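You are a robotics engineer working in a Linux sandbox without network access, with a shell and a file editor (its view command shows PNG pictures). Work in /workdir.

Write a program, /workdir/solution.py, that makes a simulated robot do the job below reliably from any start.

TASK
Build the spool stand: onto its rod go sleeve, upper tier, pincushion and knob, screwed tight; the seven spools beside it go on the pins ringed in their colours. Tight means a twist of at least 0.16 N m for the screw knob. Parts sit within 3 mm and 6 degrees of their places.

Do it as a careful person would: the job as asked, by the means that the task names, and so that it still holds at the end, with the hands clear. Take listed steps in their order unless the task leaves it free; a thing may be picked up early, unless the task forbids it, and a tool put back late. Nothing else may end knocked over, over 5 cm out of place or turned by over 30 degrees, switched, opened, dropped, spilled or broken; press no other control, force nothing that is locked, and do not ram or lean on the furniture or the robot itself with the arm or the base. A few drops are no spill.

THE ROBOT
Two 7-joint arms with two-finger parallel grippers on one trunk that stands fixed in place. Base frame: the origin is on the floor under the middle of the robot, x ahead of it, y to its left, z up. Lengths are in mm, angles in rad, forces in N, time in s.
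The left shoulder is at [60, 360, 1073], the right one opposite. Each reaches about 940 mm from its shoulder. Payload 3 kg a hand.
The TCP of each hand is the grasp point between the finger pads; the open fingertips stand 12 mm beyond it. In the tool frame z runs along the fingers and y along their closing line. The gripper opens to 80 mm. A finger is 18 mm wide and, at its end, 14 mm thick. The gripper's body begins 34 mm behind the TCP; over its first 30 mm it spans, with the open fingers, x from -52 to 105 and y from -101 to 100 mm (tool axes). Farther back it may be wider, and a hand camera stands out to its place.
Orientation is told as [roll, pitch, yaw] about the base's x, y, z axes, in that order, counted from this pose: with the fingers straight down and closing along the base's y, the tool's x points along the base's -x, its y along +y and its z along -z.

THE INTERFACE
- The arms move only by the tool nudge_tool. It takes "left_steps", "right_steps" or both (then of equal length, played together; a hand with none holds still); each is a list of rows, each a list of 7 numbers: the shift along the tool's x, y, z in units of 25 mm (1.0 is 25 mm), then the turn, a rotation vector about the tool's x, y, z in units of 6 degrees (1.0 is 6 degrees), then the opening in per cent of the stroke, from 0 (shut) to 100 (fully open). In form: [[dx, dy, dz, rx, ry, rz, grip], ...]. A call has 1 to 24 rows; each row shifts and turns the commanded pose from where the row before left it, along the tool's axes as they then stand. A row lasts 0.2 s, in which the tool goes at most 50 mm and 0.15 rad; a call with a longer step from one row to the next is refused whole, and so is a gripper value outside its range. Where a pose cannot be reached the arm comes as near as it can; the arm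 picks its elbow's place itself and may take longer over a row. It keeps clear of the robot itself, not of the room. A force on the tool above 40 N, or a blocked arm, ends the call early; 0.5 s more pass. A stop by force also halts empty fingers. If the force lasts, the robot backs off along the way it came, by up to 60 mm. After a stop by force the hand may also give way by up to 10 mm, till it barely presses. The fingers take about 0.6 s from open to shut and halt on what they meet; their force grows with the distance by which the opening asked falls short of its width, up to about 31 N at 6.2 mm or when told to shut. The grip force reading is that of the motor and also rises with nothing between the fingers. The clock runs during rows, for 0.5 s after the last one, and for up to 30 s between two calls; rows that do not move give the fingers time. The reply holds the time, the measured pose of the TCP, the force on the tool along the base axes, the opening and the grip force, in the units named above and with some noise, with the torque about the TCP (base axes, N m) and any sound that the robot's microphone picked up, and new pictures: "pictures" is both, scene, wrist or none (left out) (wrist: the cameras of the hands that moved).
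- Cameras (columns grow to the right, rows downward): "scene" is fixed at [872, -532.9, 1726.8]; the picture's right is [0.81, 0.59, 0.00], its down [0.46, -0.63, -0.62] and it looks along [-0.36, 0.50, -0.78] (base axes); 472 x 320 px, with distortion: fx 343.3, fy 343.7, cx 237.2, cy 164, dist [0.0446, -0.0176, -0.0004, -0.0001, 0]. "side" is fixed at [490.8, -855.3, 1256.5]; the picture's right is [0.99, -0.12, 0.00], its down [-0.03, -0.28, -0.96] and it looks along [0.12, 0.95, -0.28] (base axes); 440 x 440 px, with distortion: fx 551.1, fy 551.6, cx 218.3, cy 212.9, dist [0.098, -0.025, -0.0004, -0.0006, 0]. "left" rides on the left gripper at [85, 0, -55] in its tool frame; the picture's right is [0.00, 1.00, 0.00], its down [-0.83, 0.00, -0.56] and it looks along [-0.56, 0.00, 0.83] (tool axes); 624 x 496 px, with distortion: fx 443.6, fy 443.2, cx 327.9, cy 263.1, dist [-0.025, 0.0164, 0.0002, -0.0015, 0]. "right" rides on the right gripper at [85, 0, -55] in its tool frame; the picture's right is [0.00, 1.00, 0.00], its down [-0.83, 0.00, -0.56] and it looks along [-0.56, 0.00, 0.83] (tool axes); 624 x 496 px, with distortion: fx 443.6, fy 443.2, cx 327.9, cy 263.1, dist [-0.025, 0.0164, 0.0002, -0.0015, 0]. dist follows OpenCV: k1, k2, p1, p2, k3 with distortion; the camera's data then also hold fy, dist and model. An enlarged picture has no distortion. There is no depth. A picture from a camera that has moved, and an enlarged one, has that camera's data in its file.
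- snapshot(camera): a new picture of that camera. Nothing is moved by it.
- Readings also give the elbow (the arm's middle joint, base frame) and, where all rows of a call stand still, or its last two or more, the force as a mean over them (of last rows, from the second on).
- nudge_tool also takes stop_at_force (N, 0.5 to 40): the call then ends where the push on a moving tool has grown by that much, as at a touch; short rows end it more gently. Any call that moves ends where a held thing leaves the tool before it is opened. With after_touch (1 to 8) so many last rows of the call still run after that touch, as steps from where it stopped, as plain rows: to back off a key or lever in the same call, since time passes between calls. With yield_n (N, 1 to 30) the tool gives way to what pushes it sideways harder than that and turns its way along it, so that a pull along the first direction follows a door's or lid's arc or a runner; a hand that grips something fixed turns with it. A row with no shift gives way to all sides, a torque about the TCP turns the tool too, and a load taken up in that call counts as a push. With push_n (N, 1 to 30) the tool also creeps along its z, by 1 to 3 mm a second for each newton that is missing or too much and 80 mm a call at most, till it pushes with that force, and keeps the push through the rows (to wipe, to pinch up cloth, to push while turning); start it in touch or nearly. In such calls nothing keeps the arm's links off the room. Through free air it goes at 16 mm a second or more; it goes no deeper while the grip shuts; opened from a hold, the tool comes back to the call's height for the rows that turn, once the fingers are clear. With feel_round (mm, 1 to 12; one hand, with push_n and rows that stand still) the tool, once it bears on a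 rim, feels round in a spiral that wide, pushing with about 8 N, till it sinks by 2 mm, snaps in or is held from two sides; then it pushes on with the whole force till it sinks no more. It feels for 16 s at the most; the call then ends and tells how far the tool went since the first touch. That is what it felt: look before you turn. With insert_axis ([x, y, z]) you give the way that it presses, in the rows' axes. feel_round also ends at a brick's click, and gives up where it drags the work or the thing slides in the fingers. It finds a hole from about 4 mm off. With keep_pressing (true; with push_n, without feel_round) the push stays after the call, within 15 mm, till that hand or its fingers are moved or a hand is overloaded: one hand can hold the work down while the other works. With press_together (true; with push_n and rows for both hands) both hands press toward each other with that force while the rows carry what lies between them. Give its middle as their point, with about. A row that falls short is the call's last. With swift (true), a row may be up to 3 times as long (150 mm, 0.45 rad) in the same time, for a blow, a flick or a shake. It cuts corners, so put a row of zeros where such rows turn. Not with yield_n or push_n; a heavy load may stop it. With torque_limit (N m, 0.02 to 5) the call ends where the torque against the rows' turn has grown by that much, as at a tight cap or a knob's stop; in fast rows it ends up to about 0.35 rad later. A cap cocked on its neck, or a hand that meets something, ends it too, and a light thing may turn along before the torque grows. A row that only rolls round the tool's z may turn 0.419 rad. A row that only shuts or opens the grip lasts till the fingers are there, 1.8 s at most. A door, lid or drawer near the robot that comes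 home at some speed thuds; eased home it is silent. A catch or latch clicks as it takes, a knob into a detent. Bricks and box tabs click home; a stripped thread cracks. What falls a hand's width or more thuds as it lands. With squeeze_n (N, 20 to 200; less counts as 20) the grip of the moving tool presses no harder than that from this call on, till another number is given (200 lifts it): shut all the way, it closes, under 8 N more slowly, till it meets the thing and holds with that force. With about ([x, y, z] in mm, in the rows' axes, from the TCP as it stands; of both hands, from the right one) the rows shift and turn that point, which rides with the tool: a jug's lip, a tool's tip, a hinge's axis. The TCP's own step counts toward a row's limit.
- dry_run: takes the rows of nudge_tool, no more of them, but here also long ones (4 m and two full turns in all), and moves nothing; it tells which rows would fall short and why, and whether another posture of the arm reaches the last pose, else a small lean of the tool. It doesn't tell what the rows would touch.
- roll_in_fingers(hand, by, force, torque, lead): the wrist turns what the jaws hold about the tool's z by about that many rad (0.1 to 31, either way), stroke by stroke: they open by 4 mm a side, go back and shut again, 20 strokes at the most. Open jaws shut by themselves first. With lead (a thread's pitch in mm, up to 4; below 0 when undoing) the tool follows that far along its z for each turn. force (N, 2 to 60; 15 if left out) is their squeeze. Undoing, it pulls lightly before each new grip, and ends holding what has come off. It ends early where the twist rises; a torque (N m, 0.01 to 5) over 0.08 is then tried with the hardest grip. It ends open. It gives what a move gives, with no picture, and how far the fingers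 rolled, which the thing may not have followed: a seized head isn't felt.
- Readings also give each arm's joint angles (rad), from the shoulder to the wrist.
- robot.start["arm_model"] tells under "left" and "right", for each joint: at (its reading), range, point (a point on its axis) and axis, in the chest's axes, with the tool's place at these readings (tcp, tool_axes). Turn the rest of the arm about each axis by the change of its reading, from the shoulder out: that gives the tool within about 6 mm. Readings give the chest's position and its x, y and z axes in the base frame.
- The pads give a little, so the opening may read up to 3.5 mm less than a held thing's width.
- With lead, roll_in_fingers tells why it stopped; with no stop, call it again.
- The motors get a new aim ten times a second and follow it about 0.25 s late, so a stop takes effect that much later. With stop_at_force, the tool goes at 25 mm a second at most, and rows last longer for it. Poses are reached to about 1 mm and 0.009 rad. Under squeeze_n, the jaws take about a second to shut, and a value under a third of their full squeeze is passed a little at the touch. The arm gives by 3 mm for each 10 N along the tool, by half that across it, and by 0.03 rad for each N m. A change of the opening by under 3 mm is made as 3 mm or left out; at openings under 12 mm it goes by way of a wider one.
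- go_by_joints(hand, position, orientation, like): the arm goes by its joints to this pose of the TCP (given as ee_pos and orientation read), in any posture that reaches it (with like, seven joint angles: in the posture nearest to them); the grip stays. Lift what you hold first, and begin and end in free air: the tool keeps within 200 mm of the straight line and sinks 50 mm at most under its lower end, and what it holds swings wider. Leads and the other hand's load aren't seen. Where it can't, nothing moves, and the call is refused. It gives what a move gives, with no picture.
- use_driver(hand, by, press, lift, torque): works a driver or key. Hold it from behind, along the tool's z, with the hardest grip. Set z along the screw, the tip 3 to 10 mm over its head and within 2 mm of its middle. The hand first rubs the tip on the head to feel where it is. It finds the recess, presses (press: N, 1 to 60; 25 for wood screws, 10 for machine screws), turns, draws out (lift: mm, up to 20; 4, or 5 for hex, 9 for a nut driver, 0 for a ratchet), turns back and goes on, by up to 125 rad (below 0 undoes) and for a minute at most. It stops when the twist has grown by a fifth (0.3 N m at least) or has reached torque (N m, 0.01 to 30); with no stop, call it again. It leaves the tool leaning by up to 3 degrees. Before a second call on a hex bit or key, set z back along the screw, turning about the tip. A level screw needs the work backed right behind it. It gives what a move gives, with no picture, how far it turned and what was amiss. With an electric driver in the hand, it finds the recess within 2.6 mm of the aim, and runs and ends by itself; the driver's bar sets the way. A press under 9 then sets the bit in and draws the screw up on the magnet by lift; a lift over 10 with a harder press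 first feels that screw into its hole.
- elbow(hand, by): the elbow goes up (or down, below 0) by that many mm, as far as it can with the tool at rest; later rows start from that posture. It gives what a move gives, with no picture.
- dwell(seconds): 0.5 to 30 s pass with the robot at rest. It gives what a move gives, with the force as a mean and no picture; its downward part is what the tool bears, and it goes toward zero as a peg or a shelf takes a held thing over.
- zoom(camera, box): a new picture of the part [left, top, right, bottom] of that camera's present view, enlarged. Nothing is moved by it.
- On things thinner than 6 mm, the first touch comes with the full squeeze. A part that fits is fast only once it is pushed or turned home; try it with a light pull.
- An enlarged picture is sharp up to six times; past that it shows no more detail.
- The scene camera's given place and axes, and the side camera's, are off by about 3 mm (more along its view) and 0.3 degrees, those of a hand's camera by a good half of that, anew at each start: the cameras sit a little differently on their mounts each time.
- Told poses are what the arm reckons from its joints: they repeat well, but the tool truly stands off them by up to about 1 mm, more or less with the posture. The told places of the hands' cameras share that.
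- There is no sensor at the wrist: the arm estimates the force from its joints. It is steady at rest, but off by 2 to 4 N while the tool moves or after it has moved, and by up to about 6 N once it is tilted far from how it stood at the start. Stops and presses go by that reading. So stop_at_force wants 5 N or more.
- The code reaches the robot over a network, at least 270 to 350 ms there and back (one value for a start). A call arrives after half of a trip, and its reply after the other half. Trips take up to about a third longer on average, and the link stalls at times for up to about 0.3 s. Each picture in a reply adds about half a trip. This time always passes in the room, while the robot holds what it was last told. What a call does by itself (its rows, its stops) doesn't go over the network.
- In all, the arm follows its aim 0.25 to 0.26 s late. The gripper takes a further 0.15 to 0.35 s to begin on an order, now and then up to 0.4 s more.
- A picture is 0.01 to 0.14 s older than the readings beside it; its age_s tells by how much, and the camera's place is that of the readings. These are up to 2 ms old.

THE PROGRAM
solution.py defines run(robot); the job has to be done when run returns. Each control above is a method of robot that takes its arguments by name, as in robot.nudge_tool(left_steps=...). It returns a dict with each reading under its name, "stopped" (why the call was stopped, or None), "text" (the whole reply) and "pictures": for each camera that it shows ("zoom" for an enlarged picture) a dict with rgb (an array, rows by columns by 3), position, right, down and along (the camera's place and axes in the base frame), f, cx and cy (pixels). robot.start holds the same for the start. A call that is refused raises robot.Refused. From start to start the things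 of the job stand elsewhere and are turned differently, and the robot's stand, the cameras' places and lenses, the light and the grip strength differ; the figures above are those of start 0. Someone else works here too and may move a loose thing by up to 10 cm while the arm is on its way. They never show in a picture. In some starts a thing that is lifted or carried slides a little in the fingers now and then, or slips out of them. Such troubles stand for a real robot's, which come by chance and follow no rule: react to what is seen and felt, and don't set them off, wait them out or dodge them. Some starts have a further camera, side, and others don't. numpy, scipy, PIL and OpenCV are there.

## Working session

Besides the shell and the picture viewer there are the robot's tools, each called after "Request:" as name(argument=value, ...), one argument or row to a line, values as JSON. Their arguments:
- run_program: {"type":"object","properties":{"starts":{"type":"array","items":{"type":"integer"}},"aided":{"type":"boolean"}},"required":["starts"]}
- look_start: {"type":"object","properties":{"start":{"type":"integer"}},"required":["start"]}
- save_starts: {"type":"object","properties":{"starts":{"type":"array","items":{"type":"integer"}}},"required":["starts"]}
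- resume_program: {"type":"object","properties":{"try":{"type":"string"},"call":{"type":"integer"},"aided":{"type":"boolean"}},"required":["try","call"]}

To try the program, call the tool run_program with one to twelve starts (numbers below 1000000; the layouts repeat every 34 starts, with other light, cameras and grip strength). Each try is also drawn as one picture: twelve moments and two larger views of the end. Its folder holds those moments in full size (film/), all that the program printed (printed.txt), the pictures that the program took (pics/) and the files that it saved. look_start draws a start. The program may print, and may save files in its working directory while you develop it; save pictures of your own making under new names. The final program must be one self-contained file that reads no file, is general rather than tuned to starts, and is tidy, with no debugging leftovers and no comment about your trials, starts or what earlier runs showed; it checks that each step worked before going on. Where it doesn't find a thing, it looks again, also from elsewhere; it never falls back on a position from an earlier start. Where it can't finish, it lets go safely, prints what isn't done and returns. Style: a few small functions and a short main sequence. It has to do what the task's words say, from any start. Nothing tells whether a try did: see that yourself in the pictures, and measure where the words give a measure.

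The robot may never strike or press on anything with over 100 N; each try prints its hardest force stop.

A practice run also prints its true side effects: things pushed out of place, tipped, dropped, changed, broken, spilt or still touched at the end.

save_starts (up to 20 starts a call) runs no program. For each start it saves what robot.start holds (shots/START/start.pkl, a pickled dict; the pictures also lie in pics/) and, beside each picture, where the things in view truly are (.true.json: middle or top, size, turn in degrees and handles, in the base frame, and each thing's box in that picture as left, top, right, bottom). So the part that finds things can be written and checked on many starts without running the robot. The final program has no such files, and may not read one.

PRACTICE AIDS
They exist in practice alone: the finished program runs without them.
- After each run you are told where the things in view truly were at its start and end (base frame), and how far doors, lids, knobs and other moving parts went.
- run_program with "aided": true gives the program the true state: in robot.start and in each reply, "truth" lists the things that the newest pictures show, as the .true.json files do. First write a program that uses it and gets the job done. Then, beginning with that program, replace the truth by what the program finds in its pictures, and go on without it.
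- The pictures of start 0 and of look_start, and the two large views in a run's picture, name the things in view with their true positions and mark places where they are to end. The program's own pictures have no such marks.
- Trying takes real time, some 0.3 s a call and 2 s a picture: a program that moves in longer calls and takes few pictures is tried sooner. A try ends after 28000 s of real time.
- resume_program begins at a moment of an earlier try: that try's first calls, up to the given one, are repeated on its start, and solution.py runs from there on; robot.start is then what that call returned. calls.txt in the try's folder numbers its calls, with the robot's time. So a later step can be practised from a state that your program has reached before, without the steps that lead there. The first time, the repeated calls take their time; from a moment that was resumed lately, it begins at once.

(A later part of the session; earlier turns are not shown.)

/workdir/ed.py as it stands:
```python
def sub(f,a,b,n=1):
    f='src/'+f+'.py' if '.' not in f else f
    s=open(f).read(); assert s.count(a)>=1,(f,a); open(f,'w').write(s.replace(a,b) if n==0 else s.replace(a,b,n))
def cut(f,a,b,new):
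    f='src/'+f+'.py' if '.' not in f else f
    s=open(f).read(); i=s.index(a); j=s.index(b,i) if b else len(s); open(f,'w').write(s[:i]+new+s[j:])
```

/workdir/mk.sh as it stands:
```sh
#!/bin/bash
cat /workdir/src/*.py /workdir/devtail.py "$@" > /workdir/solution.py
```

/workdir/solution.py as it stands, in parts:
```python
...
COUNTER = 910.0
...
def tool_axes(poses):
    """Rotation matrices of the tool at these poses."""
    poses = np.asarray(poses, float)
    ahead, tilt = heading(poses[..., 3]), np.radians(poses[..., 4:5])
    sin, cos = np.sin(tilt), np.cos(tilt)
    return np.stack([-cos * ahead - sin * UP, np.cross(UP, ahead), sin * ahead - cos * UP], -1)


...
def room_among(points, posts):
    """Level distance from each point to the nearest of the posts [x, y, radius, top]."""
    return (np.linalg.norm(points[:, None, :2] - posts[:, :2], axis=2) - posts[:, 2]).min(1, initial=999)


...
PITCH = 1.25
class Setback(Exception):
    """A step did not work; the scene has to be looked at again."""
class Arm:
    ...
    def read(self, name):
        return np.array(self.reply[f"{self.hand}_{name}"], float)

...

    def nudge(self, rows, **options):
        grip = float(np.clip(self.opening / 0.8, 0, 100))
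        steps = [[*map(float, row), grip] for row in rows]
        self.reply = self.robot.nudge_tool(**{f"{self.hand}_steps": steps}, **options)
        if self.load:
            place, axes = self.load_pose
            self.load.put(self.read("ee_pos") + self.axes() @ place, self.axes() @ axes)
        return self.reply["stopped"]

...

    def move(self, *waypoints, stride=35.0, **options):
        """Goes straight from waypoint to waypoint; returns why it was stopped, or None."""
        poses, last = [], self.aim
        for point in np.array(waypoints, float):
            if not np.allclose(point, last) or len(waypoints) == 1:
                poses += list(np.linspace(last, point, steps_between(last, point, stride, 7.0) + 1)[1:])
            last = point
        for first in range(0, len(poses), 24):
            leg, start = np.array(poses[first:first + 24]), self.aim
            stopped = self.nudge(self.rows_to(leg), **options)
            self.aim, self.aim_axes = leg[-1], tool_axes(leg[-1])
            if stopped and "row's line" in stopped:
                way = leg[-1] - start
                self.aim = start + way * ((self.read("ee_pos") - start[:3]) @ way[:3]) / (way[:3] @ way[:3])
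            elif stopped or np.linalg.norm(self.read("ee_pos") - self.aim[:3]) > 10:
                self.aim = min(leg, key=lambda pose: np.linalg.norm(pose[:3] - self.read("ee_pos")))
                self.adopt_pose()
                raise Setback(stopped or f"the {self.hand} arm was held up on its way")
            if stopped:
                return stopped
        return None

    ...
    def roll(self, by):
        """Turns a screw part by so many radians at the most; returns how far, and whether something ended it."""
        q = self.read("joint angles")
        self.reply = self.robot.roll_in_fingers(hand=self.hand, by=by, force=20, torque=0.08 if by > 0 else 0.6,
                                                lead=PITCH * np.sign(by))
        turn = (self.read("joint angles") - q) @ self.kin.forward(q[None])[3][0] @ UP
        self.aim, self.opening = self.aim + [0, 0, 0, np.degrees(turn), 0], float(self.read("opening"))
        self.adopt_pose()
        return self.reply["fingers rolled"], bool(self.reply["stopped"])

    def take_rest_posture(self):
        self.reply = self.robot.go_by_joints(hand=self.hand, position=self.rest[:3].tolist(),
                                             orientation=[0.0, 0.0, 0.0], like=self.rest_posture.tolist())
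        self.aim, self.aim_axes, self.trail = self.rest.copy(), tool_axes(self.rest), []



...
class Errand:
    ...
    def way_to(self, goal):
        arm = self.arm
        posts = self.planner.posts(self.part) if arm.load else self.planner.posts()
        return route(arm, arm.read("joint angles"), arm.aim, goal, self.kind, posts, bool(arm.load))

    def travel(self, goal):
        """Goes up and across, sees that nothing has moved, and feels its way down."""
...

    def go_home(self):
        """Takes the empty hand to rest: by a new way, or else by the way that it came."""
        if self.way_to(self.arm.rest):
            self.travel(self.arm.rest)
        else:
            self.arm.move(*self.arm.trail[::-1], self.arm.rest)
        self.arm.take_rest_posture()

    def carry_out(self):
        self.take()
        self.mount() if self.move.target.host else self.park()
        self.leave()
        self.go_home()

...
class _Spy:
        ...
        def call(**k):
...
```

```bash
cd /workdir && for s in 11 17 13; do echo "== $s"; sed -n '/dev fetch sleeve/,/^scene/p' runs/022_start$s/log.txt | head -22 | cut -c1-170; done; echo == 7; grep -A12 'dev fetch' runs/022_start7/log.txt | cut -c1-170; grep TWIST runs/022_*/log.txt | cut -c1-200
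```

```text
== 11
Setback dev fetch sleeve
MOVE call 90 sleeve PARK left take [ 819.  -10.  927. -185.  -30.] leave [620. 391. 927. -58. -30.] cost 7
   90 way to [ 819.  -10.  997. -185.  -30.] level 1265
   96   245s sight sleeve       at [817.6 -37.9 917.8] d [ 0.8 -0.6  0. ] tilt 90.0 share 0.55 err [ 0.   1.  -0.1] truetilt 90
  100 way to [620. 391. 997. -58. -30.] level 1138
  106   271s load  sleeve       at [642.7 406.5 988.6] d [ 0.1 -0.1  0.4] tilt 90.2 share 0.92 err [-1.3  0.3  2.4] truetilt 90
  111   281s sight sleeve       at [643.  406.3 919.9] d [-0.2  0.7  0. ] tilt 90.0 share 0.70 err [-0.9  1.1  1.9] truetilt 90
  111 way to [ 252.  360. 1265.    0.    0.] level 1265
  111 way to [ 252.  360. 1265.    0.    0.] level 1265
MOVE call 114 sleeve seat left take [604. 382. 926.  32.  20.] leave [675. -41. 980.  60. -70.] cost 7
  114 way to [604. 382. 996.  32.  20.] level 1265
  119   301s sight sleeve       at [643.  406.3 919.9] d [0. 0. 0.] tilt 90.0 share 0.07 err [-17.9  68.1   1.9] truetilt 90
  121 way to [ 252.  360. 1265.    0.    0.] level 1265
  121 way to [ 252.  360. 1265.    0.    0.] level 1265
Setback: the sleeve is not where it was
scene 152 12 base [672. -46.] tier [ 777. -230.] pinc [ 669. -345.] yell [613. 216.] oran [652. 134.] red  [684. 250.] blue [762. 146.] purp [771. 215.] gree [788. 330.] 
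== 17
Setback dev fetch sleeve
MOVE call 90 sleeve PARK right take [ 795. -345.  924.  123.    0.] leave [ 586. -134.  924.   77.    0.] cost 2
   90 way to [ 795. -345.  994.  123.    0.] level 1265
   95   241s sight sleeve       at [ 772.6 -360.5  917.8] d [ 0.3 -0.5  0. ] tilt 90.0 share 0.59 err [ 0.5 -0.3 -0.1] truetilt 90
   99 way to [ 586. -134.  994.   77.    0.] level 1138
  104   263s load  sleeve       at [ 560.1 -128.2  988.2] d [-0.1  0.   0. ] tilt 89.8 share 0.91 err [-0.7 -0.9  0.4] truetilt 90
  108   271s sight sleeve       at [ 559.6 -128.5  917.9] d [-0.5 -0.1  0. ] tilt 89.8 share 0.58 err [-1.2 -1.1  0.1] truetilt 90
  108 way to [ 252. -360. 1265.    0.    0.] level 1265
  108 way to [ 252. -360. 1265.    0.    0.] level 1265
MOVE call 111 sleeve seat right take [ 567. -130.  926.  -14.   20.] leave [671. -58. 980. -52. -70.] cost 7
  111 way to [ 567. -130.  996.  -14.   20.] level 1265
  116   292s sight sleeve       at [ 560.  -127.5  917.9] d [0.4 1.  0. ] tilt 89.8 share 0.71 err [-0.8 -0.1  0.1] truetilt 90
   !! stopped 120 stopped in row 7 (right hand): the held thing left the tool; the commanded pose is now the measured one
  122 way to [ 252. -360. 1265.    0.    0.] level 1265
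  122 way to [ 252. -360. 1265.    0.    0.] level 1265
Setback: stopped in row 7 (right hand): the held thing left the tool; the commanded pose is now the measured one
scene 153 12 base [668. -53.] tier [ 733. -211.] pinc [ 674. -431.] oran [552.  27.] yell [553. 241.] red  [601. 117.] purp [674. 149.] gree [725. 253.] whit [782. 139.] 
== 13
Setback dev fetch sleeve
MOVE call 90 sleeve PARK right take [ 653. -324.  924.  -57.    0.] leave [ 588. -408.  924.   55.    0.] cost 3
   90 way to [ 653. -324.  994.  -57.    0.] level 1265
   95   250s sight sleeve       at [ 629.  -339.8  917.8] d [-1.2 -1.5  0. ] tilt 90.0 share 0.68 err [-0.3  0.6 -0.1] truetilt 90
   99 way to [ 588. -408.  994.   55.    0.] level 994
  101   264s load  sleeve       at [ 610.2 -424.4  988. ] d [-0.1 -0.3  0.4] tilt 90.0 share 0.95 err [ 0.1 -0.9  0. ] truetilt 90
  105   273s sight sleeve       at [ 610.4 -423.6  918.1] d [-0.  0.  0.] tilt 90.0 share 0.60 err [-0.7 -0.1  0.1] truetilt 90
  105 way to [ 252. -360. 1265.    0.    0.] level 1265
  105 way to [ 252. -360. 1265.    0.    0.] level 1265
MOVE call 108 sleeve seat right take [ 573. -397.  926.  -35.   20.] leave [ 715. -197.  980.  -68.  -70.] cost 8
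  108 way to [ 573. -397.  996.  -35.   20.] level 1265
  113   294s sight sleeve       at [ 610.3 -423.2  918.1] d [-0.1  0.4  0. ] tilt 90.0 share 0.55 err [-0.7  0.4  0.1] truetilt 90
  118   304s load  sleeve       at [ 610.1 -423.4  987.9] d [-0.1 -0.1 -0.4] tilt 89.9 share 0.82 err [-1.   0.2 -0.1] truetilt 90
  118 way to [ 650. -224. 1100.  -68.  -70.] level 1138
  124   316s load  sleeve       at [ 647.5 -215.6 1054. ] d [0.1 0.  0.3] tilt 0.3 share 0.83 err [ 0.4 -0.7  1. ] truetilt 0
  124   316s sight base         at [ 711.4 -192.7  910. ] d [-1.1 -1.5  0. ] tilt 0.0 share 0.77 err [-0.6  0.3  0. ] truetilt 0
  124 way to [ 715. -197. 1140.  -68.  -70.] level 1140
  127   321s load  sleeve       at [ 711.  -188.7 1093.8] d [-0.1 -0.2 -0.3] tilt 0.2 share 0.81 err [-0.  -0.7  0.8] truetilt 0
  133   335s lowered left 0.8
  136   339s sight base         at [ 711.7 -192.   910. ] d [0.4 0.7 0. ] tilt 0.0 share 0.69 err [-0.3  1.   0. ] truetilt 0
  136   339s sight sleeve       at [ 711.1 -192.   934. ] d [-0.6 -0.   0. ] tilt 0.0 share 0.91 err [0.1 1.  0. ] truetilt 0
  136 way to [ 252. -360. 1265.    0.    0.] level 1265
== 7
Setback dev fetch red spool
MOVE call 218 red spool PARK left take [574. 174. 932. -55.   0.] leave [572.  99. 932. -80.   0.] cost 3
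  218 way to [ 574.  174. 1002.  -55.    0.] level 1265
  223   537s sight red spool    at [554.2 162.6 926. ] d [-1.8  1.5  0. ] tilt 90.0 share 0.54 err [-0.5  0.6  1. ] truetilt 90
  227 way to [ 572.   99. 1002.  -80.    0.] level 1002
  229   549s load  red spool    at [550.   94.1 996.3] d [ 0.2 -1.2 -0.4] tilt 90.2 share 0.75 err [0.2 1.  0.2] truetilt 90
  233   557s sight red spool    at [550.   94.6 926.2] d [-0.6  0.6  0. ] tilt 90.2 share 0.52 err [0.2 1.3 1.1] truetilt 90
  233 way to [ 251.  360. 1265.    0.    0.] level 1265
  233 way to [ 251.  360. 1265.    0.    0.] level 1265
MOVE call 236 red spool seat right take [558.  96. 932.   9.  30.] leave [646. -23. 971. -75. -60.] cost 4
  236 way to [ 558.   96. 1002.    9.   30.] level 1265
  241   579s sight red spool    at [549.4  92.7 926.2] d [-0.6 -1.9  0. ] tilt 90.2 share 0.75 err [-0.5 -0.5  1.1] truetilt 90
  246   589s load  red spool    at [593.3  99.7 995.7] d [-0.2  0.2 -0.2] tilt 90.0 share 0.71 err [-0.9  0.   0.7] truetilt 90
--
Setback dev fetch orange spool
MOVE call 371 orange spool PARK left take [592. 268. 932. -50.  15.] leave [581.  99. 932. -80.  15.] cost 2
  371 way to [ 592.  268. 1002.  -50.   15.] level 1265
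  376   897s sight orange spool at [573.4 255.6 926. ] d [-1.7  1.9  0. ] tilt 90.0 share 0.52 err [-0.4  1.2  1. ] truetilt 90
  380 way to [ 581.   99. 1002.  -80.   15.] level 1129
  385   918s load  orange spool at [559.   95.5 996.3] d [-0.  -0.1  0.3] tilt 90.2 share 0.67 err [0.2 1.1 1.2] truetilt 90
  389   926s sight orange spool at [558.5  95.4 926.1] d [-0.1  0.4  0. ] tilt 90.2 share 0.46 err [-0.3  2.2  1. ] truetilt 90
  389 way to [ 251.  360. 1265.    0.    0.] level 1265
  389 way to [ 251.  360. 1265.    0.    0.] level 1265
MOVE call 392 orange spool seat left take [565.  97. 932.   9.  20.] leave [ 687.   63. 1034.   75.  -70.] cost 4
  392 way to [ 565.   97. 1002.    9.   20.] level 1265
  397   947s sight orange spool at [557.4  93.9 926.1] d [-1.1 -1.5  0. ] tilt 90.2 share 0.75 err [-1.4  0.7  1. ] truetilt 90
  402   956s load  orange spool at [602.8 101.6 994.9] d [ 1.5  0.3 -1.6] tilt 89.6 share 0.73 err [-0.4 -0.1  0. ] truetilt 90
runs/022_start11/log.txt:  TWIST True 20:-0.04 20:-0.03 17:0.11 13:0.16 10:0.27 6:0.24 3:0.28 -1:0.20 -4:0.01S -4:-0.06S -4:-0.03
runs/022_start13/log.txt:  TWIST True 20:0.03 20:0.00 17:0.12 13:0.19 10:0.19 6:0.31 3:0.29 -1:0.21 -4:0.37 -8:0.55 -11:0.45 -12:0.09
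runs/022_start7/log.txt:  TWIST False 20:-0.05 20:-0.01 17:0.07 14:0.05 10:0.16 6:0.22 3:0.27 -1:0.12 -4:0.31 -8:0.24 -12:0.13 -15:0.19 -19:0.08 -23:0.22 -23:-0.01
```

```bash
cd /workdir && export OMP_NUM_THREADS=1 && python - <<'E'
from ed import *
sub('c_arm','''    def nudge(self, rows, **options):''','''    def call(self, control, **arguments):
        try:
            self.reply = control(**arguments)
        except self.robot.Refused as why:
            raise Setback(f"the {self.hand} arm refused: {why}") from why

    def nudge(self, rows, **options):''')
sub('c_arm','self.reply = self.robot.nudge_tool(**{f"{self.hand}_steps": steps}, **options)','self.call(self.robot.nudge_tool, **{f"{self.hand}_steps": steps}, **options)')
sub('c_arm','''        self.reply = self.robot.roll_in_fingers(hand=self.hand, by=by, force=20, torque=0.08 if by > 0 else 0.6,
                                                lead=PITCH * np.sign(by))''','''        self.call(self.robot.roll_in_fingers, hand=self.hand, by=by, force=20, torque=0.08 if by > 0 else 0.6,
                  lead=PITCH * np.sign(by))''')
sub('c_arm','''        self.reply = self.robot.go_by_joints(hand=self.hand, position=self.rest[:3].tolist(),
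                                             orientation=[0.0, 0.0, 0.0], like=self.rest_posture.tolist())''','''        self.call(self.robot.go_by_joints, hand=self.hand, position=self.rest[:3].tolist(),
                  orientation=[0.0, 0.0, 0.0], like=self.rest_posture.tolist())''')
sub('c_arm','''    def move(self, *waypoints''','''    def straighten(self):
        """Takes out a sideways lean that a stop has left."""
        lean = Rotation.from_matrix(self.aim_axes.T @ tool_axes(self.aim)).as_rotvec(degrees=True)
        if np.linalg.norm(lean) > 1.4:
            count = int(np.linalg.norm(lean) / 7) + 1
            self.nudge([[0, 0, 0, *(lean / count / 6)]] * count)
            self.aim_axes = tool_axes(self.aim)

    def move(self, *waypoints''')
sub('c_arm','''        poses, last = [], self.aim
''','''        self.straighten()
        poses, last = [], self.aim
''')
cut('i_work','    def go_home(self):','    def carry_out','''    def go_home(self):
        """Takes the empty hand to rest: by a new way, or else, unless in free air, by the way that it came."""
        arm, posts = self.arm, self.planner.posts()
        if self.way_to(arm.rest):
            self.travel(arm.rest)
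        elif arm.aim[2] < COUNTER + 120 or room_among(arm.aim[None], posts[posts[:, 3] > arm.aim[2] - 120])[0] < 250:
            arm.move(*arm.trail[::-1], arm.rest)
        arm.take_rest_posture()

''')
E
./mk.sh && python -c "import ast;ast.parse(open('solution.py').read())"
```

```text
(no output)
```

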